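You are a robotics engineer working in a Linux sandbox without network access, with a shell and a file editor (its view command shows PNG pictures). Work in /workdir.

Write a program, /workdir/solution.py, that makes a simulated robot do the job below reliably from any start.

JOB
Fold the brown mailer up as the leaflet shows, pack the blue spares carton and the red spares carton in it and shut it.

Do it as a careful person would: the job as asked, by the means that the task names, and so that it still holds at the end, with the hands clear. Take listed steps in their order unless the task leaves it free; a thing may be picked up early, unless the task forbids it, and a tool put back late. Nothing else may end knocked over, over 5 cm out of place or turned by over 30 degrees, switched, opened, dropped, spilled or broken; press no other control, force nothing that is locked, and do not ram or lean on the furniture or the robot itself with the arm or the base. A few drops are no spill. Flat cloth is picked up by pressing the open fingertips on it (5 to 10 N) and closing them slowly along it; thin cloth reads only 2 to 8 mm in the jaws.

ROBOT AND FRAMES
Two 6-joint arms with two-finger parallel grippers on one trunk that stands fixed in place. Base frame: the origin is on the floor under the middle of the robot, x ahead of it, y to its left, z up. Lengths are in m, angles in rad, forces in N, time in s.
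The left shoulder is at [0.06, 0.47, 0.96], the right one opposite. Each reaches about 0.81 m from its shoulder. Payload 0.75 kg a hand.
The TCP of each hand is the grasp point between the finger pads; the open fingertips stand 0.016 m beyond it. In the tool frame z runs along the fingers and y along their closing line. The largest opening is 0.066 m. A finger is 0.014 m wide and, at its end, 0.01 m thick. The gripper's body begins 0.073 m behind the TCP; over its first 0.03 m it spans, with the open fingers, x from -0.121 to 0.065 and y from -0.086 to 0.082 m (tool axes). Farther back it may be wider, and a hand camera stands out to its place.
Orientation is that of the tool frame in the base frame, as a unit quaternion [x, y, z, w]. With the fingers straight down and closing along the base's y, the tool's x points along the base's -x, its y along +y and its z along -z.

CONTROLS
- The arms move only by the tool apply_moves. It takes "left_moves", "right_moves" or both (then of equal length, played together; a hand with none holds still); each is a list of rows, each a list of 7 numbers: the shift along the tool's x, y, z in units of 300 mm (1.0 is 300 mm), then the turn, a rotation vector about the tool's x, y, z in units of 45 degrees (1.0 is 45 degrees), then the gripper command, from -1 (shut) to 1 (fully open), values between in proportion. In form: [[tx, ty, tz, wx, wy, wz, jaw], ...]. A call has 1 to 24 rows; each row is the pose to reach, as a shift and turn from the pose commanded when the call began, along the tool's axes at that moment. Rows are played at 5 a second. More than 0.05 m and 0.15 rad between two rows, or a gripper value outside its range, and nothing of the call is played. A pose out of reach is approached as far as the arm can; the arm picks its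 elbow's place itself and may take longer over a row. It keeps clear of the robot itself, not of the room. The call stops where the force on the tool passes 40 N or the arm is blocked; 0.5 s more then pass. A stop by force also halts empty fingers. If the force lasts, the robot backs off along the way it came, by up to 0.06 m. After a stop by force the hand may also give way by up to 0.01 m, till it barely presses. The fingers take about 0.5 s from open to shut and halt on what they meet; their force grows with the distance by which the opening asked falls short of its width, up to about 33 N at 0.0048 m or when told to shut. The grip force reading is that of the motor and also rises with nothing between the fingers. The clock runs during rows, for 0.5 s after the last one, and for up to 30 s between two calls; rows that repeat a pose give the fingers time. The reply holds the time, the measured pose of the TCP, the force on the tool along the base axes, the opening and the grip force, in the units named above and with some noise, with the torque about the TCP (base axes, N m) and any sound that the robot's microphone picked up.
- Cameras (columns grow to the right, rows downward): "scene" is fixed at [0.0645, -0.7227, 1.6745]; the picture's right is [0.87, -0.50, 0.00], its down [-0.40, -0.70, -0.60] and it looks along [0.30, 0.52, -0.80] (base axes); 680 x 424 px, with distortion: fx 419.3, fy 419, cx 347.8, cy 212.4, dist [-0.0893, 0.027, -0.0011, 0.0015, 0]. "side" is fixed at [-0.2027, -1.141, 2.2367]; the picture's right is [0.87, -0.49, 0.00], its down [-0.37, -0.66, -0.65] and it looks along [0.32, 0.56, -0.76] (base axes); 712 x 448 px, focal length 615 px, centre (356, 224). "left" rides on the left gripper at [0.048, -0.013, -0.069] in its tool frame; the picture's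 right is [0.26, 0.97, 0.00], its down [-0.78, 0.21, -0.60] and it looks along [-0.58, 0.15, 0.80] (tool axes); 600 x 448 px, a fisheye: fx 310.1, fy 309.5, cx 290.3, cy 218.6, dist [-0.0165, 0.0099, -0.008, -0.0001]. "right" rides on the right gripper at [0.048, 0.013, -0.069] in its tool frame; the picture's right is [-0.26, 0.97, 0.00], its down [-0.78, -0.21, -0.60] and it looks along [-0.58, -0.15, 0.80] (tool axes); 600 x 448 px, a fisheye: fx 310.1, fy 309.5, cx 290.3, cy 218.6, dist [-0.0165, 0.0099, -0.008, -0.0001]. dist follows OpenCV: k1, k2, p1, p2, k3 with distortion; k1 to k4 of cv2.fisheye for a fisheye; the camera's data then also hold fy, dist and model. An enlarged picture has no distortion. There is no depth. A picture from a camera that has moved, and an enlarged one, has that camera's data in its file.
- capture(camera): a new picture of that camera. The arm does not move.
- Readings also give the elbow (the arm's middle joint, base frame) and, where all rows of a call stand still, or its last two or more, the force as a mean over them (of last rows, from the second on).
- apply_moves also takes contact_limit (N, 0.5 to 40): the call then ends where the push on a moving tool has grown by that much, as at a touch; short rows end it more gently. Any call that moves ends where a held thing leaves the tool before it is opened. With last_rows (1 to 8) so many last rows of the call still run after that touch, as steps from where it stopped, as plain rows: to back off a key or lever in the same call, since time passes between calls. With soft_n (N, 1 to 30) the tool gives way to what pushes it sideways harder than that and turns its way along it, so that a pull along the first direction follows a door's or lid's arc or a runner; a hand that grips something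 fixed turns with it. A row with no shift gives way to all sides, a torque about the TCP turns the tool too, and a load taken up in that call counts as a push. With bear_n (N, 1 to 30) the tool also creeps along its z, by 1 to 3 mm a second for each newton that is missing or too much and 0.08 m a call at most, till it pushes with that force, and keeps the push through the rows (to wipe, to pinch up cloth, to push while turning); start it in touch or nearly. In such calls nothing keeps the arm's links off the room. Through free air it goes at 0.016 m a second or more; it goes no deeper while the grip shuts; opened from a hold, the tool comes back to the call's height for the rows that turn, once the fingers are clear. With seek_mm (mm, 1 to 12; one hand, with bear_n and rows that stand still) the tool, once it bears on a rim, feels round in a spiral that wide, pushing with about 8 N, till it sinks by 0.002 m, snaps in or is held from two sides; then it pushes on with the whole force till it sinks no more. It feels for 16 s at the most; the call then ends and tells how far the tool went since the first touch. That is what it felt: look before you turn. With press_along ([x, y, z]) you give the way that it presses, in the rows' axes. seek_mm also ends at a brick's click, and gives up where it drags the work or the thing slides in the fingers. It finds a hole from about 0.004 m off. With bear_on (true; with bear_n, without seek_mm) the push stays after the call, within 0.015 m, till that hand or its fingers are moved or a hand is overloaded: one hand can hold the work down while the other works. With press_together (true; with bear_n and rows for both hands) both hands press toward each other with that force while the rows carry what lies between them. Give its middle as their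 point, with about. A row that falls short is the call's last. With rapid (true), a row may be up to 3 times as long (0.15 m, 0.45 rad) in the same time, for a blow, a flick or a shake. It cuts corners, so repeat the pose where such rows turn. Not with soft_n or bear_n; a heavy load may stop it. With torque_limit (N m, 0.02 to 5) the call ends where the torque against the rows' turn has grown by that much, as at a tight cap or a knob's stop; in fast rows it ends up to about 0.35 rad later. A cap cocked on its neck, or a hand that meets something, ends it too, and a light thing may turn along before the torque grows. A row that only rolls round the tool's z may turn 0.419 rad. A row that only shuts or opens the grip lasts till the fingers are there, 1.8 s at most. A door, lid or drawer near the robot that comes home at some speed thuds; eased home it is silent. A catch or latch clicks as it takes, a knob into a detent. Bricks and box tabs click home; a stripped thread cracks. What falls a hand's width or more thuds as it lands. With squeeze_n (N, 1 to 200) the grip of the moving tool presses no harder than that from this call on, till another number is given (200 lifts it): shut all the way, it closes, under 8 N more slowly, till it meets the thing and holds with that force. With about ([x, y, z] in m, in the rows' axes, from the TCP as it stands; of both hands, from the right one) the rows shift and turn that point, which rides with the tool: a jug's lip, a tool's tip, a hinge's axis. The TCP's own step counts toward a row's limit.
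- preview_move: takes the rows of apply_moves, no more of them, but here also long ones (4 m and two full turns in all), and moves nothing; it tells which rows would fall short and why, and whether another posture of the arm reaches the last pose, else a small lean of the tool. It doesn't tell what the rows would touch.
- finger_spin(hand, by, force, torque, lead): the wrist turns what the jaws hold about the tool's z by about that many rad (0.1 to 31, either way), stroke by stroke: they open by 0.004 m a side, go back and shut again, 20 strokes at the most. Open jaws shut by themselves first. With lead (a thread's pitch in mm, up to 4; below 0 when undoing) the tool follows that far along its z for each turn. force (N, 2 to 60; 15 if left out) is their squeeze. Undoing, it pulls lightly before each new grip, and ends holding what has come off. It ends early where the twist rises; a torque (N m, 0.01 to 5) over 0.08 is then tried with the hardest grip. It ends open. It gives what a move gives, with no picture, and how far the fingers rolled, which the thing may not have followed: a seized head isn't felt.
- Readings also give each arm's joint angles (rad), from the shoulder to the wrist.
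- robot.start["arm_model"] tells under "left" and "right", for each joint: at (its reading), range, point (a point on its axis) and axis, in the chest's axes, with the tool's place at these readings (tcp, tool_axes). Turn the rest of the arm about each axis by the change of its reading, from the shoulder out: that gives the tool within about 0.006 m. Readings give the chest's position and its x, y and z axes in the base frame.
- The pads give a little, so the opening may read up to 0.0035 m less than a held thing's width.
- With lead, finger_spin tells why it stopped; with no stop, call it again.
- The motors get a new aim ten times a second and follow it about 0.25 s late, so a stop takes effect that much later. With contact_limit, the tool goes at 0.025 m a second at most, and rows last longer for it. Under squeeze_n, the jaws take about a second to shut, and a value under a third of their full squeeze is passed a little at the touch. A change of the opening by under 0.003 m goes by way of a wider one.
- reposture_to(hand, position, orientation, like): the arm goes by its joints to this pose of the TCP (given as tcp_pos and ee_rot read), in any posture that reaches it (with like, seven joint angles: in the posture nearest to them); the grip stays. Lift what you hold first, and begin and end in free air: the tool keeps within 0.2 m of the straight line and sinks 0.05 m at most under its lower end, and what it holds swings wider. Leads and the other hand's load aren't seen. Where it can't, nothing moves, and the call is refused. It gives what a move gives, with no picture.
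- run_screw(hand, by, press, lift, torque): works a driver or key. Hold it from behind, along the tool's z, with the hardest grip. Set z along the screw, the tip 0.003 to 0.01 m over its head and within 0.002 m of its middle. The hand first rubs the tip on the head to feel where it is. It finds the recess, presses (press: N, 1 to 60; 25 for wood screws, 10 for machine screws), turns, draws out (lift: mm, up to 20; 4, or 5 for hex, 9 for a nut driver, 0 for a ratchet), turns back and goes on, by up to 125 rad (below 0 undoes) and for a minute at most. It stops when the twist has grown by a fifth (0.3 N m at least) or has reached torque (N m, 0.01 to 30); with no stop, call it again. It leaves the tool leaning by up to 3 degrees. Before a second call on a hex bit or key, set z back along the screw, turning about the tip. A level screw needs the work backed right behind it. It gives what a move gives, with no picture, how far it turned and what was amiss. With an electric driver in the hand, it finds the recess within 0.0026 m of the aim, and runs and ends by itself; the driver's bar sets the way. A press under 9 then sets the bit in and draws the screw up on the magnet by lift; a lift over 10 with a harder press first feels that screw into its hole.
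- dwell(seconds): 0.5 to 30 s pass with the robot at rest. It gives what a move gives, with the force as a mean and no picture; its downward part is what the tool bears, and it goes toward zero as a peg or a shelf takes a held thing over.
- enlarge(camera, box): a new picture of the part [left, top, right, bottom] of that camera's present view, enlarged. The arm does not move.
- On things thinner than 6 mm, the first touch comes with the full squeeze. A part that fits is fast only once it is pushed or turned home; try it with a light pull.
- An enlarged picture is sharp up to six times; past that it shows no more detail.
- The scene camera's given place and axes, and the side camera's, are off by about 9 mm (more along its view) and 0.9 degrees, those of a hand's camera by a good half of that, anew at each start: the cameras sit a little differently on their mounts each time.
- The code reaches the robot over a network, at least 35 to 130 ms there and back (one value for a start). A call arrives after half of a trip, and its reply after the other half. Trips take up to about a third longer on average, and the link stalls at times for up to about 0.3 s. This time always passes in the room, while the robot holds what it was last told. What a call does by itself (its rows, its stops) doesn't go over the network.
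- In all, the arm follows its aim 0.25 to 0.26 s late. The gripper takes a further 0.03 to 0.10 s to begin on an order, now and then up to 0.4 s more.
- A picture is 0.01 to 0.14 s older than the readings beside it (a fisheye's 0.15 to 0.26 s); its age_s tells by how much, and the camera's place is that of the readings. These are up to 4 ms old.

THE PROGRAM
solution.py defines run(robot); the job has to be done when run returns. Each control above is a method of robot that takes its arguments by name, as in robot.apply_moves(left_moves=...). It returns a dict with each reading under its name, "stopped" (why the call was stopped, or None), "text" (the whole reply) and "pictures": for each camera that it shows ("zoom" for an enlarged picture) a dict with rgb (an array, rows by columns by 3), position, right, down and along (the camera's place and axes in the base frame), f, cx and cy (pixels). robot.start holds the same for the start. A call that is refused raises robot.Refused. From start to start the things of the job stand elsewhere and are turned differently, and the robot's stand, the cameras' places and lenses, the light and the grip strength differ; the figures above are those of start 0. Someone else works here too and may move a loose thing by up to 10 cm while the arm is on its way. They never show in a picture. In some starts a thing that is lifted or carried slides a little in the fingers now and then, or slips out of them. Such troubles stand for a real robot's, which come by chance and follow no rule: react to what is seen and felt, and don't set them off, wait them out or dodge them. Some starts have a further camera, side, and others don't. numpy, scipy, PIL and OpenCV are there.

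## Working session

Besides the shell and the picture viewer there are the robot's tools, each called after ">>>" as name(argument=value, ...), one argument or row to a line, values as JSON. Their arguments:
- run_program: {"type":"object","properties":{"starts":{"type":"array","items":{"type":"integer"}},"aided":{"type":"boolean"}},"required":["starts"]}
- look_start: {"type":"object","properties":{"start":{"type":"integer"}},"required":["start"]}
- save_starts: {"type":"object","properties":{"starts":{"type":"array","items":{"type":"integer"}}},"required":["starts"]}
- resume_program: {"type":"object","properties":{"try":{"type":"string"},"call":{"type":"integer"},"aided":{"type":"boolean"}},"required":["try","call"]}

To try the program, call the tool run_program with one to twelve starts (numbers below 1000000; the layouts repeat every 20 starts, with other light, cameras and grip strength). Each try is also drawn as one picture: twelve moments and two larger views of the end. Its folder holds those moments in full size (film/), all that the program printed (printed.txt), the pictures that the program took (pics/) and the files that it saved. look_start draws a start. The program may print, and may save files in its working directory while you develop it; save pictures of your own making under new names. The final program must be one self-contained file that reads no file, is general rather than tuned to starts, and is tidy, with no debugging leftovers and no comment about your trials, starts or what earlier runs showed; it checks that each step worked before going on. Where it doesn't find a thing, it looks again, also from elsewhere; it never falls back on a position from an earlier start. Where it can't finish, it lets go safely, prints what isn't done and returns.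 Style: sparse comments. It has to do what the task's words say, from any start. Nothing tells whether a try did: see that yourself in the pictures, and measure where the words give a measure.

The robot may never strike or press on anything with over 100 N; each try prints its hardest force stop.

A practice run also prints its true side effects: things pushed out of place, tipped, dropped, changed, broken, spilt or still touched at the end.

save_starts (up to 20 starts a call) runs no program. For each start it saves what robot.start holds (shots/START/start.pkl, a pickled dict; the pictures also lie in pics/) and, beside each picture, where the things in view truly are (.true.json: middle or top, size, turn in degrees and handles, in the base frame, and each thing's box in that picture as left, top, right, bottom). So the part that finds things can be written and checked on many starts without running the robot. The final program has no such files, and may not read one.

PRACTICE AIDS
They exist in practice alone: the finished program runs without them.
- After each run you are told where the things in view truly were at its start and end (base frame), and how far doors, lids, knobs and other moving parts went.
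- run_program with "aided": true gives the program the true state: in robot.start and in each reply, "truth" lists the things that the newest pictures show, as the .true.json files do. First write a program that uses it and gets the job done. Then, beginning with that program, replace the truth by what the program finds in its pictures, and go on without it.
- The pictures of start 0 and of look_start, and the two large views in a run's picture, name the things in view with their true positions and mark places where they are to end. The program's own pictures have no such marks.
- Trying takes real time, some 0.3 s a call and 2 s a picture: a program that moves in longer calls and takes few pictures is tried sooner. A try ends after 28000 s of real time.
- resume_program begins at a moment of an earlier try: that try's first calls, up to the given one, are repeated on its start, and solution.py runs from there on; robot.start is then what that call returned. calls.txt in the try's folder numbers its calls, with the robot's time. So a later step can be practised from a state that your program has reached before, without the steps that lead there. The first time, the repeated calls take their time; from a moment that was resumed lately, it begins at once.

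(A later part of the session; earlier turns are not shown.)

```bash
cd /workdir; cat src/a_base.py src/b_arm.py src/e_job.py
```

```text
"""Fold the mailer as its leaflet shows, pack the two spares cartons and shut it.

Places on the mailer are (u, v, z) in mm: u from the middle of its base toward the lid,
v to the left, z up from the table. Angles of creases are in degrees, 0 when flat.
"""
import re
from collections import namedtuple
from contextlib import suppress

import cv2
import numpy as np
from scipy.ndimage import map_coordinates
from scipy.optimize import least_squares
from scipy.spatial import cKDTree
from scipy.spatial.transform import Rotation

LEFT, RIGHT = 1, -1
SIDES = (LEFT, RIGHT)
NAME = {LEFT: 'left', RIGHT: 'right'}
OPEN, SHUT = 1.0, -1.0


class Failed(Exception):
    """A step that could not be done."""


class Stopped(Failed):
    """A move that could not be made, or was cut short; the step may be tried again."""


# ---------------------------------------------------------------- geometry

def unit(v):
    v = np.asarray(v, float)
    return v / np.linalg.norm(v, axis=-1, keepdims=True)


def turn(vector):
    return cv2.Rodrigues(np.asarray(vector, float))[0]


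def turn_of(R):
    return Rotation.from_matrix(R).as_rotvec()


def pose(R=None, p=(0, 0, 0)):
    T = np.eye(4)
    if R is not None:
        T[:3, :3] = R
    T[:3, 3] = p
    return T


def inverse(T):
    return pose(T[:3, :3].T, -T[:3, :3].T @ T[:3, 3])


def carry(T, points):
    return np.asarray(points, float) @ T[:3, :3].T + T[:3, 3]


def nudge(six):
    return pose(turn(six[3:]), six[:3])


def between(A, B):
    """The shift and turn from pose A to pose B, in A's axes."""
    D = inverse(A) @ B
    return np.r_[D[:3, 3], turn_of(D[:3, :3])]


def flat_pose(x, y, yaw, z):
    return pose(turn([0, 0, yaw]), [x, y, z])


def wrap(angle):
    return (angle + np.pi) % (2 * np.pi) - np.pi


def apart(start, goal):
    """The shift and turn from one (x, y, yaw) to another."""
    return np.r_[(goal - start)[:2], wrap(goal[2] - start[2])]


def near(a, b, mm, degrees):
    return np.linalg.norm(apart(a, b)[:2]) < mm / 1000 and abs(apart(a, b)[2]) < np.radians(degrees)


def raised(tip, mm):
    return pose(p=(0, 0, mm / 1000)) @ tip


def backed(tip, mm):
    """The pose drawn back along the fingers, which keeps their aim in the camera's view, and then raised."""
    return raised(tip @ pose(p=(0, 0, -min(mm, 60) / 1000)), max(mm - 60, 0))


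def sind(degrees):
    return np.sin(np.radians(degrees))


def cosd(degrees):
    return np.cos(np.radians(degrees))


def stance(facing, ahead=0.0, left=0.0):
    """Tool axes for fingers that point down, but `ahead` degrees toward +x and `left` toward +y.

    The hand's camera looks toward the compass angle `facing`; the jaws close across that.
    """
    upright = turn([0, 0, np.radians(facing)]) @ np.diag([-1.0, 1.0, -1.0])
    return turn(np.radians([left, -ahead, 0])) @ upright


def on_top(point, R):
    """The pose of shut fingertips whose lower edge rests on a point."""
    return pose(R, point + 0.007 * np.tanh(6 * R[2, 0]) * R[:, 0])


# ---------------------------------------------------------------- the arms

JOINTS = [0, 1, 3, 4, 5, 6]
TO_TIP = pose(p=(0, 0, 0.016))
ROW_UNITS = np.repeat([0.3, np.pi / 4], 3)
# A joint at rest lies off its command by a sag and by friction, both growing with the weight it bears.
SAG = np.radians([0, 0.149, 0.147, 0.77, 0.3, 0])
FRICTION = np.radians([0.27, 0.12, 0.10, 0.21, 0.12, 0.38])
LOAD_FRICTION = np.radians([0, 0.084, 0.095, 0, 0, 0])
STRAIGHTEST = 0.55
STIFFNESS = np.array([55, 220, 240, 55, 120, 40])
# In mm from the fingertips: boxes round the rail, wrist and cameras; a finger's half width and thickness by stretches.
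BODY = np.array([[(-32, -86, -116), (32, 86, -89)], [(-36, -35, -231), (36, 35, -89)],
                 [(-121, -24, -151), (-30, 24, -104)], [(38, -22, -108), (65, 22, -82)]])
FINGER = [(7, 10, -16, 0), (11, 14, -36, -16), (17, 21, -58, -36), (25, 28, -89, -58)]
HULL = np.vstack([low + (high - low) * np.mgrid[0:1:5j, 0:1:7j, 0:1:4j].reshape(3, -1).T for low, high in BODY]) / 1000
# The robot's own bench lies behind and below these.
BENCH_FRONT, BENCH_TOP = 0.19, 0.85

# Where the fingertips are to go, the jaw command (None keeps it), mm a row, and the force to exert there.
# With no step the arm goes by its joints.
Waypoint = namedtuple('Waypoint', 'tip jaw step push', defaults=(None, None, 30, (0, 0, 0)))


def hand_gap(tip, width, points):
    """How many mm a hand, its jaws that many mm open, keeps from these points."""
    fingers = [[(-x, -width / 2 - y, low), (x, width / 2 + y, high)] for x, y, low, high in FINGER]
    boxes, local = np.vstack([BODY, fingers])[:, :, None], carry(inverse(tip), points) * 1000
    return np.linalg.norm(np.maximum(np.maximum(boxes[:, 0] - local, local - boxes[:, 1]), 0), axis=2).min()


class Arm:
    """One arm: its kinematics, what has been learnt of its errors, and what it was last told."""

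    def __init__(self, start, side):
        self.side, self.name = side, NAME[side]
        model = start['arm_model'][self.name]
        chest = np.array(start['chest position'])
        self.at = np.array(model['at'])[JOINTS]
        self.limits = np.array(model['range'])[JOINTS]
        self.points = np.array(model['point'])[JOINTS] + chest
        self.axes = unit(np.array(model['axis'])[JOINTS])
        axes = Rotation.from_matrix(np.array(model['tool_axes']).T).as_matrix()
        self.tool = pose(axes, np.array(model['tcp']) + chest)
        self.shoulder = self.points[1]
        self.wrist = carry(inverse(self.tool @ TO_TIP), self.points[4])
        self.span = np.linalg.norm(self.chain(np.r_[self.at[:2], STRAIGHTEST, self.at[3:]])[1][4] - self.shoulder)
        self.offsets = np.zeros(6)
        self.mount = np.zeros(6)
        self.read(start)
        self.jaw = float(np.clip(self.width / 0.033 - 1, -1, 1))
        self.rebase()

    def chain(self, q):
        """The tool's pose, and a point on each joint's axis with that axis."""
        R, t, points, axes = np.eye(3), np.zeros(3), [], []
        for point, axis, angle in zip(self.points, self.axes, q - self.at):
            points.append(R @ point + t)
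            axes.append(R @ axis)
            Q = turn(axis * angle)
            t, R = t + R @ (point - Q @ point), R @ Q
        return pose(R, t) @ self.tool, np.array(points), np.array(axes)

    def forward(self, q):
        return self.chain(q)[0]

    def load(self, q):
        """The torque that the arm's own weight puts on each joint."""
        T, points, axes = self.chain(q)
        masses = [(2, (points[1] + points[2]) / 2, 0.8), (3, (points[2] + points[4]) / 2, 0.85),
                  (6, carry(T, [-0.01, 0, -0.11]), 0.9)]
        return sum(-9.8 * mass * np.cross(axes, middle - points)[:, 2] * (np.arange(6) < count)
                   for count, middle, mass in masses)

    def solve(self, tip, q):
        """Joint readings near q that put the fingertips at this pose, and how far they miss.

        The tool leans a little off rather than the elbow straightening or the forearm rolling far.
        """
        q = np.array(q, float)
        for _ in range(60):
            T, points, axes = self.chain(q + self.offsets)
            T = T @ TO_TIP
            error = np.r_[tip[:3, 3] - T[:3, 3], 0.04 * turn_of(tip[:3, :3] @ T[:3, :3].T)]
            ease = np.diag([0, 0, 0.05 * (q[2] < STRAIGHTEST), 0.003, 0, 0])
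            J = np.vstack([np.hstack([np.cross(axes, T[:3, 3] - points), 0.04 * axes]).T, ease])
            step = np.linalg.solve(J.T @ J + 2e-6 * np.eye(6), J.T @ np.r_[error, ease @ ([0, 0, STRAIGHTEST, 0, 0, 0] - q)])
            step *= min(1.0, 0.3 / (np.abs(step).max() + 1e-12))
            q = np.clip(q + step, self.limits[:, 0] + 0.03, self.limits[:, 1] - 0.03)
            if np.abs(step).max() < 1e-4:
                break
        return q, np.linalg.norm(error * np.repeat([1, 0.3], 3))

    def posture(self, tip):
        """Joint readings for this pose with the elbow up and the forearm least rolled, or None."""
        heading = np.arctan2(*(tip[:2, 3] - self.shoulder[:2])[::-1])
        found = [self.solve(tip, [heading, 0.6, 1.2, 0, 1.1, roll]) for roll in (-2.1, 0, 2.1)] + [self.solve(tip, self.q)]
        found = [q for q, miss in found if miss < 0.002 and abs(q[3]) < 2.3 and q[4] > 0]
        return min(found, key=lambda q: abs(q[3]) + 0.1 * abs(q[5]), default=None)

    def has_room(self, tip):
        """Whether a pose is within the arm's length and clear of the robot's bench."""
        body = np.vstack([carry(tip, HULL), tip[:3, 3] - [0.015, 0, 0]])
        return (np.linalg.norm(carry(tip, self.wrist) - self.shoulder) < self.span
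                and not np.any((body[:, 0] < BENCH_FRONT) & (body[:, 2] < BENCH_TOP)))

    def digs_in(self, path):
        """Whether pads that slide along this path would jam, as they do going outward from close to the shoulder."""
        away = (path[0] - self.shoulder)[:2]
        return unit((path[-1] - path[0])[:2] + 1e-9) @ away > 2.5 * away @ away

    def reaches(self, *tips):
        """Whether the hand can go through these poses in one posture."""
        q = self.posture(tips[0]) if all(map(self.has_room, tips)) else None
        for tip in tips:
            if q is None:
                return False
            q, miss = self.solve(tip, q)
            if miss > 0.0012 or q[2] < STRAIGHTEST + 0.02:
                return False
        return True

    def read(self, reply):
        key = self.name + '_'
        self.joints = np.array(reply[key + 'joint angles'])[JOINTS]
        self.reading = pose(Rotation.from_quat(reply[key + 'ee_rot']).as_matrix(), reply[key + 'tcp_pos'])
        self.width = reply[key + 'width']
        self.force = np.array(reply[key + 'ft_force'])

    def corrected(self, reading, joints):
        return self.forward(joints + self.offsets) @ inverse(self.forward(joints)) @ reading

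    @property
    def tip(self):
        return self.corrected(self.reading, self.joints) @ TO_TIP

    def forget_plan(self):
        self.aim, self.q, self.lead, self.push = self.tip, self.joints, np.zeros(6), np.zeros(3)

    def rebase(self):
        self.forget_plan()
        self.sent, self.astray = self.reading, True

    def command(self, q):
        """The pose to ask for, so that the soft joints come to rest at q while exerting self.push."""
        T, points, axes = self.chain(q)
        load = self.load(q)
        effort = np.cross(axes, (T @ TO_TIP)[:3, 3] - points) @ self.push
        friction = FRICTION + LOAD_FRICTION * np.abs(load)
        self.lead = np.clip(self.lead + 4 * (q - self.q) / friction, -1, 1)
        self.q = q
        return self.forward(q - SAG * load + friction * self.lead + effort / STIFFNESS)

    def above(self, tip, height):
        """The pose raised to a height, and drawn in toward the shoulder as far as that needs."""
        away = unit((tip[:3, 3] - self.shoulder) * [1, 1, 0])
        poses = (pose(p=[0, 0, max(height - tip[2, 3], 0)] - away * back) @ tip for back in (0, 0.02, 0.04, 0.06))
        return next((T for T in poses if self.posture(T) is not None), tip)

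    def swing(self, tip, things):
        """Rows by the joints; they go over the top where the hand would brush one of these points."""
        start, goal = self.q, self.posture(tip)
        if goal is None:
            raise Stopped('a pose is out of reach of the %s arm' % self.name)
        path = [self.forward(q + self.offsets) @ TO_TIP for q in np.linspace(start, goal, 16)]
        if things is not None:
            gaps, top = [hand_gap(T, 66, things) for T in path], things[:, 2].max() + 0.03
            if min(gaps) < min(15, gaps[0] - 2, gaps[-1] - 2):
                return self.plan([Waypoint(self.above(self.aim, top)), Waypoint(self.above(tip, top), step=None), Waypoint(tip)])
        longest = max(max(np.linalg.norm(between(A, B).reshape(2, 3), axis=1) / [0.036, 0.12])
                      for A, B in zip(path, path[1:]))
        self.aim, self.push = tip, np.zeros(3)
        return [(self.command(q), self.jaw) for q in np.linspace(start, goal, int(15 * longest) + 2)[1:]]

    def plan(self, way, things=None):
        rows = []
        for goal, jaw, step, push in way:
            self.jaw = self.jaw if jaw is None else jaw
            if step is None:
                rows += self.swing(goal, things)
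                continue
            start, six = self.aim, between(self.aim, self.aim if goal is None else goal)
            pushed, more = self.push, np.array(push) - self.push
            count = int(np.ceil(max(np.linalg.norm(six[:3]) * 1000 / step, np.linalg.norm(six[3:]) / 0.11,
                                    np.linalg.norm(more * [1, 1, 0.4]) / 2, 1) - 1e-6))
            for k in range(1, count + 1):
                self.aim, self.push = start @ nudge(six * k / count), pushed + more * k / count
                q, miss = self.solve(self.aim, self.q)
                if miss > 0.002:
                    raise Stopped('a pose is out of reach of the %s arm' % self.name)
                rows.append((self.command(q), self.jaw))
        return rows

    def rows(self, way, things):
        """Cuts a list of waypoints into rows of (command, jaw)."""
        rows, short = self.plan(way, things), []
        for (A, _), (B, jaw) in zip([(self.sent, None)] + rows, rows):
            six = between(A, B)
            count = int(max(np.linalg.norm(six.reshape(2, 3), axis=1) / [0.048, 0.143])) + 1
            short += [(A @ nudge(six * k / count), jaw) for k in range(1, count + 1)]
        return short


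class Hands:
    """Moves the two arms by the true places of their fingertips."""

    def __init__(self, robot):
        self.robot = robot
        self.arm = {side: Arm(robot.start, side) for side in SIDES}
        self.clicks = 0

    def call(self, control, **arguments):
        try:
            reply = getattr(self.robot, control)(**arguments)
        except self.robot.Refused as why:
            raise Stopped('the robot refused: %s' % why) from why
        self.clicks += len(re.findall(r'heard:.*click', reply['text']))
        return reply

    def take(self, reply):
        self.reply = reply
        for arm in self.arm.values():
            arm.read(reply)
            arm.astray |= bool(reply['stopped'])

    def play(self, rows, carrying):
        """Plays rows for one or both arms; False if the call was cut short.

        Card that slides between the fingers also ends a call; unless something is carried, the rows go on.
        """
        length, first = max(len(r) for r in rows.values()), 0
        while first < length:
            parts = {side: [path[min(k, len(path) - 1)] for k in range(first, min(length, first + 24))]
                     for side, path in rows.items()}
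            moves = {NAME[side] + '_moves': [[*(between(self.arm[side].sent, T) / ROW_UNITS).tolist(), float(jaw)]
                                             for T, jaw in part] for side, part in parts.items()}
            self.take(self.call('apply_moves', **moves))
            slid = re.search(r'row (\d+).*held thing left', self.reply['text'])
            if slid and not carrying:
                done = int(slid.group(1))
                for side, arm in sorted(self.arm.items(), key=lambda item: item[0] not in rows):
                    self.send(side, parts[side][done - 1][0] if side in rows else arm.sent, arm.joints)
                first += max(done - 1, 1)
            elif self.reply['stopped'] or any('out of reach' in key for key in self.reply):
                for side, arm in self.arm.items():
                    if side in rows:
                        arm.rebase()
                    else:
                        self.send(side, arm.sent, arm.joints)
                return False
            else:
                for side, part in parts.items():
                    self.arm[side].sent = part[-1][0]
                first += 24
        return True

    def send(self, side, T, like):
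        """Goes to a commanded pose by the joints, which also settles what the arm was last told."""
        for _ in range(3):
            self.take(self.call('reposture_to', hand=NAME[side], position=T[:3, 3].tolist(),
                                orientation=Rotation.from_matrix(T[:3, :3]).as_quat().tolist(), like=np.insert(like, 2, 0).tolist()))
            if 'held thing left' not in self.reply['text']:
                break
        self.arm[side].sent = T

    def move(self, ways, carrying=False, things=None):
        played = self.play({side: self.arm[side].rows(way, things) for side, way in ways.items()}, carrying)
        if not played and not carrying:
            raise Stopped('a move was cut short')
        return played

    def jump(self, side, tip):
        arm = self.arm[side]
        q, miss = arm.solve(tip, arm.q)
        if miss > 0.002:
            raise Stopped('a pose is out of reach of the %s arm' % arm.name)
        arm.push = np.zeros(3)
        self.send(side, arm.command(q), q)
        arm.aim, arm.astray = tip, False
        if self.reply['stopped']:
            arm.rebase()
            raise Stopped('the %s arm was stopped on its way' % arm.name)


# ---------------------------------------------------------------- finding the mailer, and the arms' own errors

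MIDDLE = 55
TABLE_GUESS = 0.74


class Bench(Hands):
    """Knows where the mailer is and keeps the arms calibrated against it."""

    def __init__(self, robot):
        super().__init__(robot)
        self.table = TABLE_GUESS
        self.place = None
        self.angles = {}
        self.locked = set()
        self.sights = []
        self.views = []
        self.places = []

    @property
    def base(self):
        return flat_pose(*self.place, self.table)

    @property
    def poses(self):
        return PATTERN.fold(self.base, self.angles)

    def at(self, u, v, z, R, jaw=None, step=30, push=(0, 0, 0)):
        """A waypoint given on the mailer."""
        return Waypoint(self.base @ pose(R, np.array([u, v, z]) / 1000), jaw, step, self.base[:3, :3] @ push)

    def where(self, side):
        """The fingertips' (u, v, z)."""
        return (inverse(self.base) @ self.arm[side].tip)[:3, 3] * 1000

    def rise(self, side, mm, jaw=None, step=30):
        """A waypoint straight above the hand's present aim."""
        return Waypoint(raised(self.arm[side].aim, mm), jaw, step)

    def capture(self, camera):
        return Sight(self.call('capture', camera=camera)['pictures'][camera])

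    def see(self, side):
        arm = self.arm[side]
        sight = self.capture(arm.name)
        sight.pose = arm.corrected(sight.given, arm.joints) @ nudge(arm.mount)
        return sight

    def observe(self, *sides, unsure={}):
        """Brings the mailer's place and angles up to date; False if the pictures do not show it well."""
        self.sights = [self.see(side) for side in sides]
        shape, self.share = Shape(self.place, self.table, self.angles, self.locked).follow(self.sights, unsure)
        if self.share > 0.5:
            self.place, self.angles = shape.place, shape.angles
        return self.share > 0.5

    def stand_by(self, side, middle, height, facing=0, ahead=0, left=0, out=0.16):
        """A reachable pose on the hand's own side of a place on the table, its camera turned that way."""
        arm = self.arm[side]
        spot = np.array([np.clip(middle[0] - 0.08, 0.26, 0.36), middle[1] + side * out])
        away = spot - arm.shoulder[:2]
        spot = arm.shoulder[:2] + unit(away) * np.clip(np.linalg.norm(away), 0.3, 0.53)
        heading = np.degrees(np.arctan2(*(middle - spot)[::-1]))
        R = turn([0, 0, np.radians(heading)]) @ stance(facing, ahead, left * side)
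        return pose(R, [*spot, self.table + height])

    def find_blank(self):
        sights = [Sight(picture) for picture in self.robot.start['pictures'].values()]
        for side in SIDES:
            self.jump(side, self.stand_by(side, np.array([0.42, 0.05]), 0.27, out=0.2))
        for y in (0.05, 0.25, -0.15, None):
            for sight in sorted(sights, key=lambda s: s.lens.get('model') == 'fisheye'):
                place = seek_blank(sight, self.table, np.radians(np.arange(0, 360, 6)))
                if camera_over_blank(sight, place, self.table):
                    self.place = place
                    return
            if y is not None:
                self.move({s: [Waypoint(self.stand_by(s, np.array([0.42, y]), 0.27, out=0.2), OPEN)] for s in SIDES})
                sights = [self.see(side) for side in SIDES] + [self.capture('scene')]
        raise Failed('the flat mailer was not found')

    def note_view(self, side):
        """Takes a picture of the flat blank for the calibration."""
        arm, sight = self.arm[side], self.see(side)
        for yaws in (self.place[2] + np.radians([-8, -4, 0, 4, 8]), np.radians(np.arange(0, 360, 6))):
            place = seek_blank(sight, self.table, yaws)
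            found = camera_over_blank(sight, place, self.table)
            if found:
                cover = np.linalg.inv(found[1]) * 4 + np.diag([0.0005] * 3 + [0.002] * 3) ** 2
                self.views.append(dict(side=side, joints=arm.joints, given=sight.given, seen=found[0],
                                       weight=np.linalg.inv(np.linalg.cholesky(cover)), epoch=len(self.places) - 1))
                return

    def adjust(self):
        """Fits joint offsets, camera mounts, the table's height and the blank's places to all views."""
        def unpack(x):
            for side, part in zip(SIDES, (x[:12], x[12:24])):
                self.arm[side].offsets, self.arm[side].mount = part[:6], part[6:]
            self.table = TABLE_GUESS + x[24]
            self.places = list(x[25:].reshape(-1, 3))

        def errors():
            for view in self.views:
                arm = self.arm[view['side']]
                camera = arm.corrected(view['given'], view['joints']) @ nudge(arm.mount)
                yield view['weight'] @ between(flat_pose(*self.places[view['epoch']], self.table) @ view['seen'], camera)

        def misfit(x):
            unpack(x)
            robust = [e / (1 + e @ e / 50) ** 0.4 for e in errors()]
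            return np.concatenate(robust + [(x - prior) / spread])

        spread = np.r_[([0.015, 0.015, 0.02, 0.04, 0.04, 0.04] + [0.004] * 3 + [0.007] * 3) * 2, 0.003,
                       [0.3] * (3 * len(self.places))]
        prior = np.r_[np.zeros(25), np.ravel(self.places)]
        start = np.r_[np.ravel([[self.arm[s].offsets, self.arm[s].mount] for s in SIDES]),
                      self.table - TABLE_GUESS, np.ravel(self.places)]
        unpack(least_squares(misfit, start, x_scale=np.minimum(spread, 0.03), max_nfev=25).x)
        self.place = self.places[-1].copy()
        for arm in self.arm.values():
            arm.aim = arm.forward(arm.q + arm.offsets) @ TO_TIP
        return [np.linalg.norm(e) for e in errors()]

    def survey(self, looks):
        """Looks at the flat blank with both hands from several poses; False if the views disagree."""
        self.places.append(self.place.copy())
        first = len(self.views)
        middle = carry(self.base, [MIDDLE / 1000, 0, 0])[:2]
        for look in looks:
            self.move({side: [Waypoint(self.stand_by(side, middle, *look), OPEN), Waypoint()] for side in SIDES})
            for side in SIDES:
                self.note_view(side)
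        errors = self.adjust()
        good = [view for view, e in zip(self.views, errors) if e < 10]
        counts = [sum(view['side'] == side and view['epoch'] == len(self.places) - 1 for view in good) for side in SIDES]
        self.views = good if min(counts) >= 0.7 * len(looks) else self.views[:first]
        return len(self.views) > first

    def calibrate(self):
        looks = [(0.24, 0, -10, 0), (0.16, 45, 0, -15), (0.10, 20, 20, 20), (0.17, -40, 5, 25),
                 (0.11, -25, -22, -5), (0.08, -45, 15, -25), (0.12, 40, -15, 15)]
        for _ in range(3):
            if self.survey(looks):
                return
            sight = self.capture('scene')
            place = seek_blank(sight, self.table, np.radians(np.arange(0, 360, 6)))
            if camera_over_blank(sight, place, self.table):
                self.place = place
        raise Failed('the hand cameras could not be calibrated on the flat mailer')
```

```bash
cd /workdir; cat src/f_fold.py
```

```text
# ---------------------------------------------------------------- folding

U, V, Z = np.eye(3)
TAPER = 15


def links(hinge, out, lengths, angles, up=Z):
    """The end of a row of panels that lie along `out` when flat, and the last one's angle."""
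    total = np.cumsum(angles)
    return hinge + np.dot(lengths, np.outer(cosd(total), out) + np.outer(sind(total), up)), total[-1]


def lid_links(angles, reach=209.5):
    lengths = np.diff(np.minimum([0, 58.1, 157.9, 209.5], reach))
    return links(np.array([51.5, 0, 1.5]), U, lengths, np.where(lengths > 0, angles, 0))


def side_links(side, angles, u=0.0, reach=120.7):
    lengths = np.diff(np.minimum([0, 57.8, 64.7, 120.7], reach))
    return links(np.array([u, side * 93.3, 1.5]), side * V, lengths, np.where(lengths > 0, angles, 0))


def lid_axes(slope):
    """For the lid at this angle to the table: its crease's place, its way up, its outward normal, and its turn."""
    R = turn(-V * np.radians(slope - 90))
    return np.array([51, 0, 59.6]), R @ Z, R @ U, R


class Folder(Bench):
    """The strokes that fold the mailer."""

    def __init__(self, robot):
        super().__init__(robot)
        self.way_out = {side: [] for side in SIDES}

    def move(self, ways, carrying=False):
        return super().move(ways, carrying, None if self.place is None else PATTERN.skin(self.poses))

    def angle(self, *names):
        return np.array([self.angles.get(name, 0.0) for name in names]).squeeze()

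    def home(self, side):
        """From here a hand sees the whole mailer and can turn above it."""
        yaw, shoulder = wrap(self.place[2]), self.arm[side].shoulder
        frame = flat_pose(*self.place[:2], np.clip(yaw, -0.35, 0.35), self.table)
        spot = carry(frame, [-0.02, side * np.interp(abs(yaw), [0.4, 0.75], [0.2, 0.23]), 0.175])
        spot[0] = max(spot[0], 0.3)
        away = (spot - shoulder)[:2]
        spot[:2] = shoulder[:2] + unit(away) * min(np.linalg.norm(away), 0.56)
        return Waypoint(pose(frame[:3, :3] @ stance(-90 * side), spot), OPEN, None)

    def way_in(self, side, *way):
        """These waypoints, the first reached by the joints; they are kept to leave by."""
        self.way_out[side] = [point._replace(jaw=None, push=(0, 0, 0), step=25) for point in way[::-1]]
        return [way[0]._replace(step=None), *way[1:]]

    def leave(self, side):
        way, self.way_out[side] = self.way_out[side], []
        return [Waypoint(), *way, self.home(side), Waypoint(), Waypoint()]

    def go_home(self, *sides):
        self.move({side: self.leave(side) for side in sides})
        for side in sides:
            if self.arm[side].astray:
                self.jump(side, self.home(side).tip)

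    def pad_stance(self, side, path, things, width=0):
        """The handiest tool axes for pressing along a path, clear of the things given for each of its points; or None.

        The tool leans only along its x, so that the pads bear and not the fingers' smooth backs.
        """
        arm = self.arm[side]
        heading = np.degrees(np.arctan2(*max((path - arm.shoulder)[:, 1::-1], key=np.linalg.norm)))
        choices = [(abs(lean) / 12 + abs(facing - heading * np.clip(lean / 30, 0, 1)) / 60, facing, lean)
                   for facing in heading + np.arange(-150, 151, 15) for lean in range(-20, 51, 10)]
        stops = [(0, 120), (0, 60), *((k, 0) for k in range(len(path))), (-1, 60), (-1, 120)]
        for _, facing, lean in sorted(choices):
            R = turn([0, 0, np.radians(facing)]) @ stance(0, lean)
            tips = [backed(on_top(path[k], R), mm) for k, mm in stops]
            if (all(arm.has_room(tip) and hand_gap(tip, width * (mm > 0), things[k]) > 12 for tip, (k, mm) in zip(tips, stops))
                    and arm.reaches(*tips)):
                return R
        return None

    def press_along(self, paths, stances, force):
        """Sets the pads down at the start of each hand's path, slides them along it and lifts them off.

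        A hand that goes farther than the other, or toward its shoulder, slips sooner and so presses harder.
        """
        tips = {side: [on_top(point, stances[side]) for point in path] for side, path in paths.items()}
        longest, down = max(np.linalg.norm(path[-1] - path[0]) for path in paths.values()) + 1e-6, {}
        for side, path in paths.items():
            share, outward = (path[-1] - path[0]) / longest, unit((path.mean(0) - self.arm[side].shoulder) * [1, 1, 0])
            down[side] = -force * (0.5 + 0.5 * np.linalg.norm(share) - 0.4 * share @ outward) * Z
        self.move({side: [Waypoint(raised(way[0], 10), SHUT, 20), Waypoint(way[0], step=4)] + [Waypoint(push=down[side])] * 2
                   for side, way in tips.items()})
        self.move({side: [Waypoint(B, push=max(-0.35 * down[side][2], 2) * unit((B - A)[:3, 3] + 1e-9) + down[side])
                          for A, B in zip(way, way[1:])] + [Waypoint(push=down[side])] for side, way in tips.items()})
        self.trace(RIGHT if RIGHT in paths else LEFT, 'slid', True)
        self.way_out |= {side: [Waypoint(backed(way[-1], 120))] for side, way in tips.items()}
        self.move({side: [self.rise(side, 0), self.rise(side, 12, step=4), Waypoint(backed(way[-1], 60))] for side, way in tips.items()})

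    def press(self, side, u, v, R, force, height=0):
        """The way to press the fingertips on level card."""
        z = height + 4 + np.abs(R[2, :2]) @ [7, 9]
        above = self.at(u - 110 * R[0, 2], v - 110 * R[1, 2] + 30 * side * np.cos(self.place[2]), height + 130, R, SHUT)
        way = self.way_in(side, above, self.at(u, v, z + 12, R, step=25))
        return way + [self.at(u, v, z, R, step=4), self.at(u, v, z, R, push=(0, 0, -force))]

    def hold_middle(self, side):
        return self.press(side, -5, -5, stance(43, 18, 17), 20)

    def hold_rear(self, side):
        return self.press(side, 32, 0, stance(90, -8, -22), 22)

    def hold_side(self, side, force=15):
        return self.press(side, 0, side * 184, stance(90 * side, 0, -14 * side), force)

    def touch(self, point, normal, R, push, width=0, step=30):
        """A fingertip's leading corner at a point of the card whose outward normal is given.

        With a width the jaws stand that far open, and its sign picks the finger along the tool's y.
        """
        x, y = np.tanh(6 * normal @ R)[:2]
        across = 4.5 * y - width / 2 - 4.5 * np.sign(width) if width else 9 * y
        return self.at(*(point + R @ [7 * x, across, 0]), R, abs(width) / 33 - 1, step, push)

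    def behind(self, edge, angle, out, overlap, R, across=0.0, along=0.0, gap=0.0, width=0):
        """A fingertip `overlap` mm past a flap's edge, against its outside, with forces across and along it.

        While the flap is flatter than the finger's face, its edge lies on that face. A width above 0
        uses the outer finger's pad, one below 0 the inner finger's back.
        """
        face = max(angle, np.degrees(np.arctan2(-R[2, 2], -R[:, 2] @ out)) + TAPER * (width <= 0))
        way = lambda a: cosd(a) * out + sind(a) * Z
        point = edge + 1.5 * way(angle - 90) - overlap * way(face) + gap * out
        push = across * way(angle + 90) - along * way(angle)
        return self.touch(point, way(face - 90), R, push, width * np.sign(out @ R[:, 1]))

    def bite(self, side, edge, angle, out, R, most, width=0):
        """Sets a finger down just outside a flap's edge, on the table if that is low; gives how far it reaches under it."""
        overlap = min(edge[2] - 1.5 - 10 * abs(R[:, 2] @ out) - 7 * abs(R[2, 0]), most)
        start = self.behind(edge, angle, out, overlap, R, gap=7, width=width)
        above = [start._replace(tip=raised(start.tip, z)) for z in (max(110 - edge[2], 50), overlap + 11)]
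        down = [start._replace(push=(0, 0, -2.0))] * (2 if overlap < 5 else 0)
        self.move({side: self.way_in(side, above[0]) + [above[1], start._replace(step=4)] + down})
        return overlap

    def stroke(self, side, way, back):
        """Plays a stroke whose first waypoint makes the touch, then eases back and keeps the way out."""
        down = self.arm[side].push
        touch = way[0]._replace(push=way[0].push + down)
        self.move({side: [way[0]._replace(step=3, push=down), touch, touch]})
        self.trace(side, 'touch')
        self.move({side: [*way, way[-1]]})
        self.trace(side, 'stroke', True)
        self.move({side: back})
        self.way_out[side] = [self.rise(side, max(50, 130 - self.where(side)[2]))]

    def lift_lid(self):
        """Lifts the tuck's edge, so that the back wall keeps an angle."""
        rest = self.angle('back', 'lid', 'tuck')
        edge = lambda more: lid_links(rest + [more, np.interp(more, [0, 12, 30], [0, 13, 20]), min(more / 3, 5)])
        lean = lambda angle: stance(-90, np.interp(angle, [40, 85], [1.5, -15]), np.interp(angle, [40, 85], [0, -12]))
        overlap = self.bite(LEFT, edge(0)[0] + 40 * V, edge(0)[1], U, lean(edge(0)[1]), 15)

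        def point(more, force, gap=0):
            spot, angle = edge(more)
            along = np.interp(angle, [25, 75], [4 if overlap < 5 else 2.5, 1])
            return self.behind(spot + 40 * V, angle, U, overlap, lean(angle), 1.2 * force * min(more / 10, 1), force * along, gap)

        mores = np.r_[0, 0.5, 2:12:2, 12:58 - rest[0]:3]
        low = max(0.6 * (rest[0] + mores[-1]) - 12 - rest[0], 4)
        self.stroke(LEFT, [point(more, 1) for more in mores],
                    [point(more, 0.4) for more in np.arange(mores[-2], low, -6)] + [point(low, 0, 22)._replace(step=8)])

    def fold_back(self, most, wait=0):
        """Pushes the back wall over past upright; the finger slides down to it once the tuck's edge has left its side."""
        rest = self.angle('back', 'lid', 'tuck')

        def point(angle, force, gap=0.0):
            overlap = np.interp(angle, [75, 87, 125], [30, 42, 161])
            R = stance(0, -np.interp(angle, [20, 50, 70, 115, 160], [0, 20, 30, 20, 0]), -np.interp(angle, [20, 50], [12, 8]))
            angles = np.r_[angle, rest[1:] + force * np.interp(overlap, [30, 150], [10, 0]) * np.array([1, 0.2])]
            across = force * np.interp(angle, [125, 155], [140, 360]) / (209.5 - overlap)
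            if angle < 66:
                return self.behind(*lid_links(angles), U, overlap, R, across, force * np.interp(angle, [20, 50], [1.5, 0.4]), gap)
            return self.behind(*lid_links(angles, 209.5 - overlap), U, 0, R, across)

        first = point(rest[0], 0, 14)
        self.move({LEFT: self.way_in(LEFT, first._replace(tip=raised(first.tip, 80))) + [first]})
        self.move({LEFT: [point(rest[0], 0)] + [point(a, 1) for a in np.r_[rest[0] + 8:most:5, [most] * (2 + 5 * wait)]]})
        self.trace(LEFT, 'fold back', True)
        self.move({LEFT: [point(a, 0.5 * (a > 95)) for a in np.arange(most - 6, 62, -7)]})
        self.way_out[LEFT] = [self.rise(LEFT, 60)]

    def lift_front(self):
        rest, R = float(self.angle('front')), stance(-90, -1.5, 0)
        edge = lambda angle: links(np.array([-51.5, -43, 1.5]), -U, [57.5], [angle])
        overlap = self.bite(RIGHT, *edge(rest), -U, R, 10)

        def point(angle, force, gap=0):
            along = np.interp(angle, [20, 65], [6, 2.5])
            return self.behind(*edge(angle), -U, overlap, R, 2.4 * force * min((angle - rest) / 15, 1), force * along, gap)

        self.stroke(RIGHT, [point(angle, 1) for angle in np.r_[rest, rest + 3:72:5]],
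                    [point(angle, 0.4) for angle in (60, 50, 40)] + [point(30, 0, 10)])

    def fold_front(self, most, wait=0):
        """Pushes the lifted front wall over past upright with a pad."""
        rest = float(self.angle('front'))
        edge = lambda angle: links(np.array([-51.5, -66, 1.5]), -U, [57.5], [angle])
        lean = lambda angle: stance(-90, np.interp(angle, [60, 140], [4, 12]), 14)
        width = lambda angle: np.interp(angle, [30, 90], [66, 26])
        overlap = self.bite(RIGHT, *edge(rest), -U, lean(rest), 14, width(rest))

        def point(angle, force, gap=0):
            across = min((angle - rest) / 15, 1) * np.interp(angle, [125, 145], [175, 230]) / (57.5 - overlap * (angle > 90))
            along = np.interp(angle, [25, 75], [4, 0])
            return self.behind(*edge(angle), -U, overlap, lean(angle), force * across, force * along, gap, width(angle))

        low = 0.6 * most - 14
        self.stroke(RIGHT, [point(angle, 1) for angle in np.r_[rest, rest + 3:most:5, most]] + [point(most, 1)] * (5 * wait),
                    [point(angle, 0.5 * (angle > low + 20)) for angle in np.arange(most - 6, low, -8)] + [point(low, 0, 10)])

    def lift_side(self, side):
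        """Lifts a side wall's edge, so that a finger can get behind it."""
        rest, R = self.angle(('outer', side), ('top', side), ('inner', side)), stance(180, 0, 1.5 * side)
        edge = lambda more: side_links(side, rest + [more, np.interp(more, [0, 12, 30], [0, 10, 16]), np.interp(more, [0, 12, 30], [0, 9, 13])], -22)
        overlap = self.bite(side, *edge(0), side * V, R, 15)

        def point(more, force, gap=0):
            spot, angle = edge(more)
            along = np.interp(angle, [25, 75], [4 if overlap < 5 else 2.5, 1])
            return self.behind(spot, angle, side * V, overlap, R, force * min(more / 10, 1), force * along, gap)

        mores = np.r_[0, 1, 3:12:3, 12:48 - rest[0]:4]
        self.stroke(side, [point(more, 1) for more in mores],
                    [point(more, 0.4) for more in mores[-3:4:-2]] + [point(mores[5], 0, 18)._replace(step=8)])

    def from_side(self, side, first):
        """Brings a nearly level finger in from beside the mailer."""
        shifted = lambda v, z: first._replace(tip=pose(p=self.base[:3, :3] @ [0, side * v, z]) @ first.tip)
        self.move({side: self.way_in(side, shifted(0.05, 0.1), shifted(0.04, 0.01)) + [first._replace(step=12)]})

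    def fold_ear(self, wall, side, most, wait=0):
        """Pushes an ear round past square; the wall gives way a little, first forward and then back."""
        end = 1 if wall == 'back' else -1
        stands, rest = self.angle(wall, (wall + ' ear', side))

        def point(angle, force, gap=0.0):
            tilt = np.interp(angle, [0, 25, 45, 90, 130], [stands, min(stands + 8, 90), min(stands + 8, 90), 74, 68])
            reach = np.interp(angle, [70, 105, 140], [36, 18, 30])
            up, out = end * cosd(tilt) * U + sind(tilt) * Z, end * sind(tilt) * U - cosd(tilt) * Z
            way = lambda a: side * cosd(a) * V - sind(a) * out
            spot = np.array([end * 51.5, side * 90, 1.5]) + 26 * up + reach * way(angle) + (1.5 + gap) * way(angle - 90)
            R = stance(-side * (86 + 4 * end), end * np.interp(angle, [80, 140], [0, 6]), -54 * side)
            return self.touch(spot, way(angle - 90), R, force * (1.5 * way(angle + 90) + 0.5 * (angle > 55) * unit(out + Z)))

        self.from_side(side, point(rest, 0, 12))
        way = [point(rest, 0)._replace(step=4)] + [point(a, 1) for a in np.r_[rest + 4:most:8, most]]
        for k in range(0, len(way), 12):
            self.move({side: way[k:k + 12]})
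            self.trace(side, 'ear', True)
        self.move({side: [way[-1]] * (1 + 5 * wait)})
        self.move({side: [point(a, 0.5 * (a > 110)) for a in np.arange(most - 10, 80, -10)] + [point(85, 0, 20)]})
        self.way_out[side] = [Waypoint(pose(p=self.base[:3, :3] @ [0, side * 0.04, 0.1]) @ self.arm[side].aim)]

    def right_wall(self, wall, side):
        """Pushes a wall that leans out upright again."""
        end, R = 1 if wall == 'back' else -1, stance(-85 * side, 0, -58 * side)

        def point(angle, force, gap=0.0):
            way = lambda a: end * cosd(a) * U + sind(a) * Z
            spot = np.array([end * 51.5, side * 82, 1.5]) + 34 * way(angle) + (4 + gap) * way(angle - 90)
            return self.touch(spot, way(angle - 90), R, force * way(angle + 90))

        stands = float(self.angle(wall))
        self.from_side(side, point(stands, 0, 12))
        self.move({side: [point(a, 1.0)._replace(step=4) for a in (stands, 96, 96, 96)]})
        self.trace(side, 'right', True)
        self.move({side: [point(80, 0)._replace(step=3), point(75, 0, 8)]})

    def hold_base(self, side, force=15):
        return self.press(side, -8, side * 31, stance(180, 8, -24 * side), force)

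    def roll_side(self, side):
        """Pushes a lifted side wall up and its inner wall over, till the jaws straddle it; False if that lands on an end wall."""
        rest, out, u = self.angle(('outer', side), ('top', side), ('inner', side)), side * V, -14
        lean = lambda outer: stance(180, np.interp(outer, [50, 90], [4, 10]), -side * np.interp(outer, [50, 90], [6, 17]))
        overlap = self.bite(side, *side_links(side, rest, u), out, lean(rest[0]), 24, -42)
        way = []
        for outer in np.r_[rest[0]:91:6, 91]:
            bent = min((outer - rest[0]) / 12, 1)
            edge, angle = side_links(side, [outer, *(rest[1:] + bent * np.array([14, 11]))], u)
            way.append(self.behind(edge, angle, out, np.interp(angle, [60, 90], [overlap, 24]), lean(outer), bent,
                                   np.interp(angle, [25, 75], [2.5, 0.3]), width=-42))
        self.move({side: [way[0]._replace(step=3)] + way[1:]})
        self.trace(side, 'outer up', True)
        way = [self.behind(*side_links(side, [91, top, np.interp(top, [15, 90], [11, 15])], u, 64.7 + 33), out, 0, lean(90), 2.2, width=-42)
               for top in np.r_[rest[1] + 24:70:10, 70]]
        self.move({side: way + [way[-1]]})
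        self.trace(side, 'over', True)
        self.way_out[side] = [self.rise(side, 80)]
        return self.where(side)[2] < 62.5

    def pinch_side(self, side):
        """Goes down astride the side wall and strokes its tab home; False if no click was heard."""
        def grip(z, lean, width, force=3):
            return self.at(-14, side * (95 - max(width, 10) / 2), z - sind(lean) * width / 2, stance(180, 10, -lean * side),
                           width / 33 - 1, 3, -force * Z)

        clicks = self.clicks
        self.move({side: [grip(*stage) for stage in ((58, 16, 42), (48, 12, 42), (38, 8, 39), (28, 4, 34), (23, 0, 28), (22, 0, 20))]})
        self.trace(side, 'astride', True)
        for width in (10.5, 9.5, 8.8, 8):
            self.move({side: [grip(26, 0, 14)] * 4 + [grip(26, 0, width)] * 2 + [grip(13, 0, width, 4 + 4 * (10.5 - width))] * 5})
            self.trace(side, 'pinch', True)
            if self.clicks > clicks:
                break
        self.move({side: [grip(16, 0, 30, 0)] * 3 + [self.rise(side, 70, step=15)]})
        self.way_out[side] = [self.rise(side, 50)]
        return self.clicks > clicks

    def hold_front(self, side, facing=None, force=8):
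        """The way to pinch the front wall and press it on the table."""
        front = min(float(self.angle('front')), 89)
        R, jaw = stance(facing or 90 * side, 90 - front, -8 * side), 0.1
        grip = lambda reach, *more, **rest: self.at(*links(np.array([-51.5, side * 12, 1.5]), -U, [reach], [front])[0], R, *more, **rest)
        way = self.way_in(side, grip(150, jaw), grip(80), grip(32, step=15))
        self.way_out[side] = [grip(32, jaw)] * 3 + self.way_out[side]
        return way + [grip(32)] + [grip(32, SHUT)] * 4 + [grip(32, push=-force * Z)]

    def hold_rim(self, side):
        return self.press(side, -22, side * 90, stance(90 * side, 0, -22 * side), 10, 57)

    @property
    def slope(self):
        """The lid's angle to the table; any push from behind brings it a little past upright."""
        return max(self.angle('back', 'lid').sum(), 98)

    def astride_wing(self, side, slope, width, depth, push=(0, 0, 0), jaw=None):
        """Jaws from the side round the lid and its folded wing, the rear one on the lid."""
        hinge, up, out, R = lid_axes(slope)
        spot = hinge + side * (82 - depth) * V + 62 * up + (1.5 - width / 2) * out
        return self.at(*spot, R @ stance(90 * side, 0, -60 * side), width / 33 - 1 if jaw is None else jaw, 8, push)

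    def fold_wing(self, side):
        """Pushes a wing round with the front finger, then pinches it flat on the lid."""
        slope, rest = self.slope, float(self.angle(('wing', side)))
        hinge, up, out, R = lid_axes(slope)
        R = R @ stance(90 * side, 0, -60 * side)
        way = lambda a: side * cosd(a) * V - sind(a) * out

        def point(angle, force, gap=0.0):
            reach, height = np.interp(angle, [70, 110], [37, 27]), np.interp(angle, [40, 110], [54, 62])
            spot = hinge + side * 82 * V + height * up + reach * way(angle) + (1.5 + gap) * way(angle - 90)
            return self.touch(spot, way(angle - 90), R, force * way(angle + 90), -50 * np.sign(out @ R[:, 1]))

        self.from_side(side, point(rest, 0, 26))
        self.move({side: [point(rest, 0)._replace(step=5)] + [point(a, 1.5) for a in np.r_[rest + 4:118:8, 118]]})
        self.trace(side, 'wing', True)
        self.move({side: [self.astride_wing(side, slope, width, depth) for width, depth in
                          ((36, 16), (30, 20), (24, 24), (17, 27), (10, 28), (4, 28), (0, 28), (0, 28), (0, 28))]})
        self.trace(side, 'wing flat', True)
        self.angles.update(back=90.5, lid=slope - 90.5)
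        self.way_out[side] = []

    def pinches_wing(self, side):
        """Whether the jaws are shut on two layers of card."""
        return 0.0035 < self.arm[side].width < 0.009 and self.where(side)[2] > 70

    def free_wing(self, side):
        """The way to draw the fingers off the pinched wing."""
        slope, tip = self.slope, self.arm[side].tip
        out = lid_axes(slope)[2]
        stages = ((10, 0), (20, 2), (30, 8), (42, 18), (48, 32), (48, 58)) if slope < 120 else ((9, 0), (9, 0), (12, 14), (12, 30), (6, 58))
        way = [Waypoint(pose(p=self.base[:3, :3] @ (side * back * V - (width - 5) / 2 * out) / 1000) @ tip, width / 33 - 1, 8)
               for width, back in stages]
        self.way_out[side] = [way[-1]._replace(tip=pose(p=self.base[:3, :3] @ [0, side * 0.04, 0.015]) @ way[-1].tip, step=25)]
        return way

    def clamp(self, side, slope, push=(0, 0, 0)):
        return self.astride_wing(side, slope, 4, 28, push - 5 * Z, SHUT)

    def tilt_lid(self, side, slope):
        """Leans the lid by its pinched wing."""
        self.move({side: [self.clamp(side, a) for a in np.linspace(self.slope, slope, 10)]})
        self.angles.update(back=90.5, lid=slope - 90.5)

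    def tuck_in(self, side, most):
        """Pushes the tuck round and lowers it behind the front wall, the other hand leading the lid by its wing."""
        start, rest = self.slope, float(self.angle('tuck'))
        way = lambda a: cosd(a) * U + sind(a) * Z

        def point(slope, angle, force, gap=0.0):
            hinge, up, _, _ = lid_axes(slope)
            heading = slope + angle
            spot = hinge + 99.8 * up - 28 * side * V + np.interp(angle, [30, 110], [37, 26]) * way(heading) + (1.5 + gap) * way(heading - 90)
            R = stance(90 * side, np.interp(heading, [170, 270], [0, 20]), -17 * side)
            return self.touch(spot, way(heading - 90), R, force * way(heading + 90), -60 * np.sign(R[0, 1]))

        def lead(stages):
            points = [point(*stage) for stage in stages]
            self.move({side: points, -side: [self.clamp(-side, slope, -force * way(slope + angle + 90)) for slope, angle, force in stages]})

        first = point(start, rest, 0, 15)
        self.move({side: self.way_in(side, first._replace(tip=raised(first.tip, 40))) + [first._replace(step=12)]})
        lead([(start, rest, 0)] + [(start, a, np.interp(a, [rest, rest + 15, most], [0, 3, 4.5])) for a in np.r_[rest + 5:most:8, most]])
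        self.trace(side, 'tuck', True)
        self.trace(-side, 'holder')
        lead([(slope, most, 4.5) for slope in np.linspace(start, 156, 12)] + [(156, most, 4.5)])
        self.trace(side, 'in', True)
        self.trace(-side, 'holder')
        lead([(156, most - 6, 2), (156, most - 14, 0), (156, most - 30, 0)])
        self.angles.update(back=90.5, lid=156 - 90.5, tuck=103)
        self.way_out[side] = [self.rise(side, 70)]

    def on_lid(self, side, slope, force):
        hinge, up, out, _ = lid_axes(slope)
        return self.touch(hinge + 80 * up + 1.5 * out + 10 * side * V, out, stance(90 * side, 0, -14 * side), -force * Z, step=6)

    def shut_lid(self, side):
        """Keeps the lid down while the other hand lets go of its wing, then presses it home; gives the height reached."""
        start = self.slope
        first = self.on_lid(side, start, 0)
        self.move({side: self.way_in(side, first._replace(tip=raised(first.tip, 70))) + [first]})
        if self.arm[-side].jaw == SHUT:
            self.move({-side: self.free_wing(-side)})
            self.go_home(-side)
        self.trace(side, 'free', True)
        self.move({side: [self.on_lid(side, slope, 3) for slope in np.arange(start + 2, 181, 3)] + [self.on_lid(side, 181, 7)] * 15})
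        self.trace(side, 'down', True)
        self.way_out[side] = [self.rise(side, 12, step=3), self.rise(side, 90)]
        return self.where(side)[2]
```

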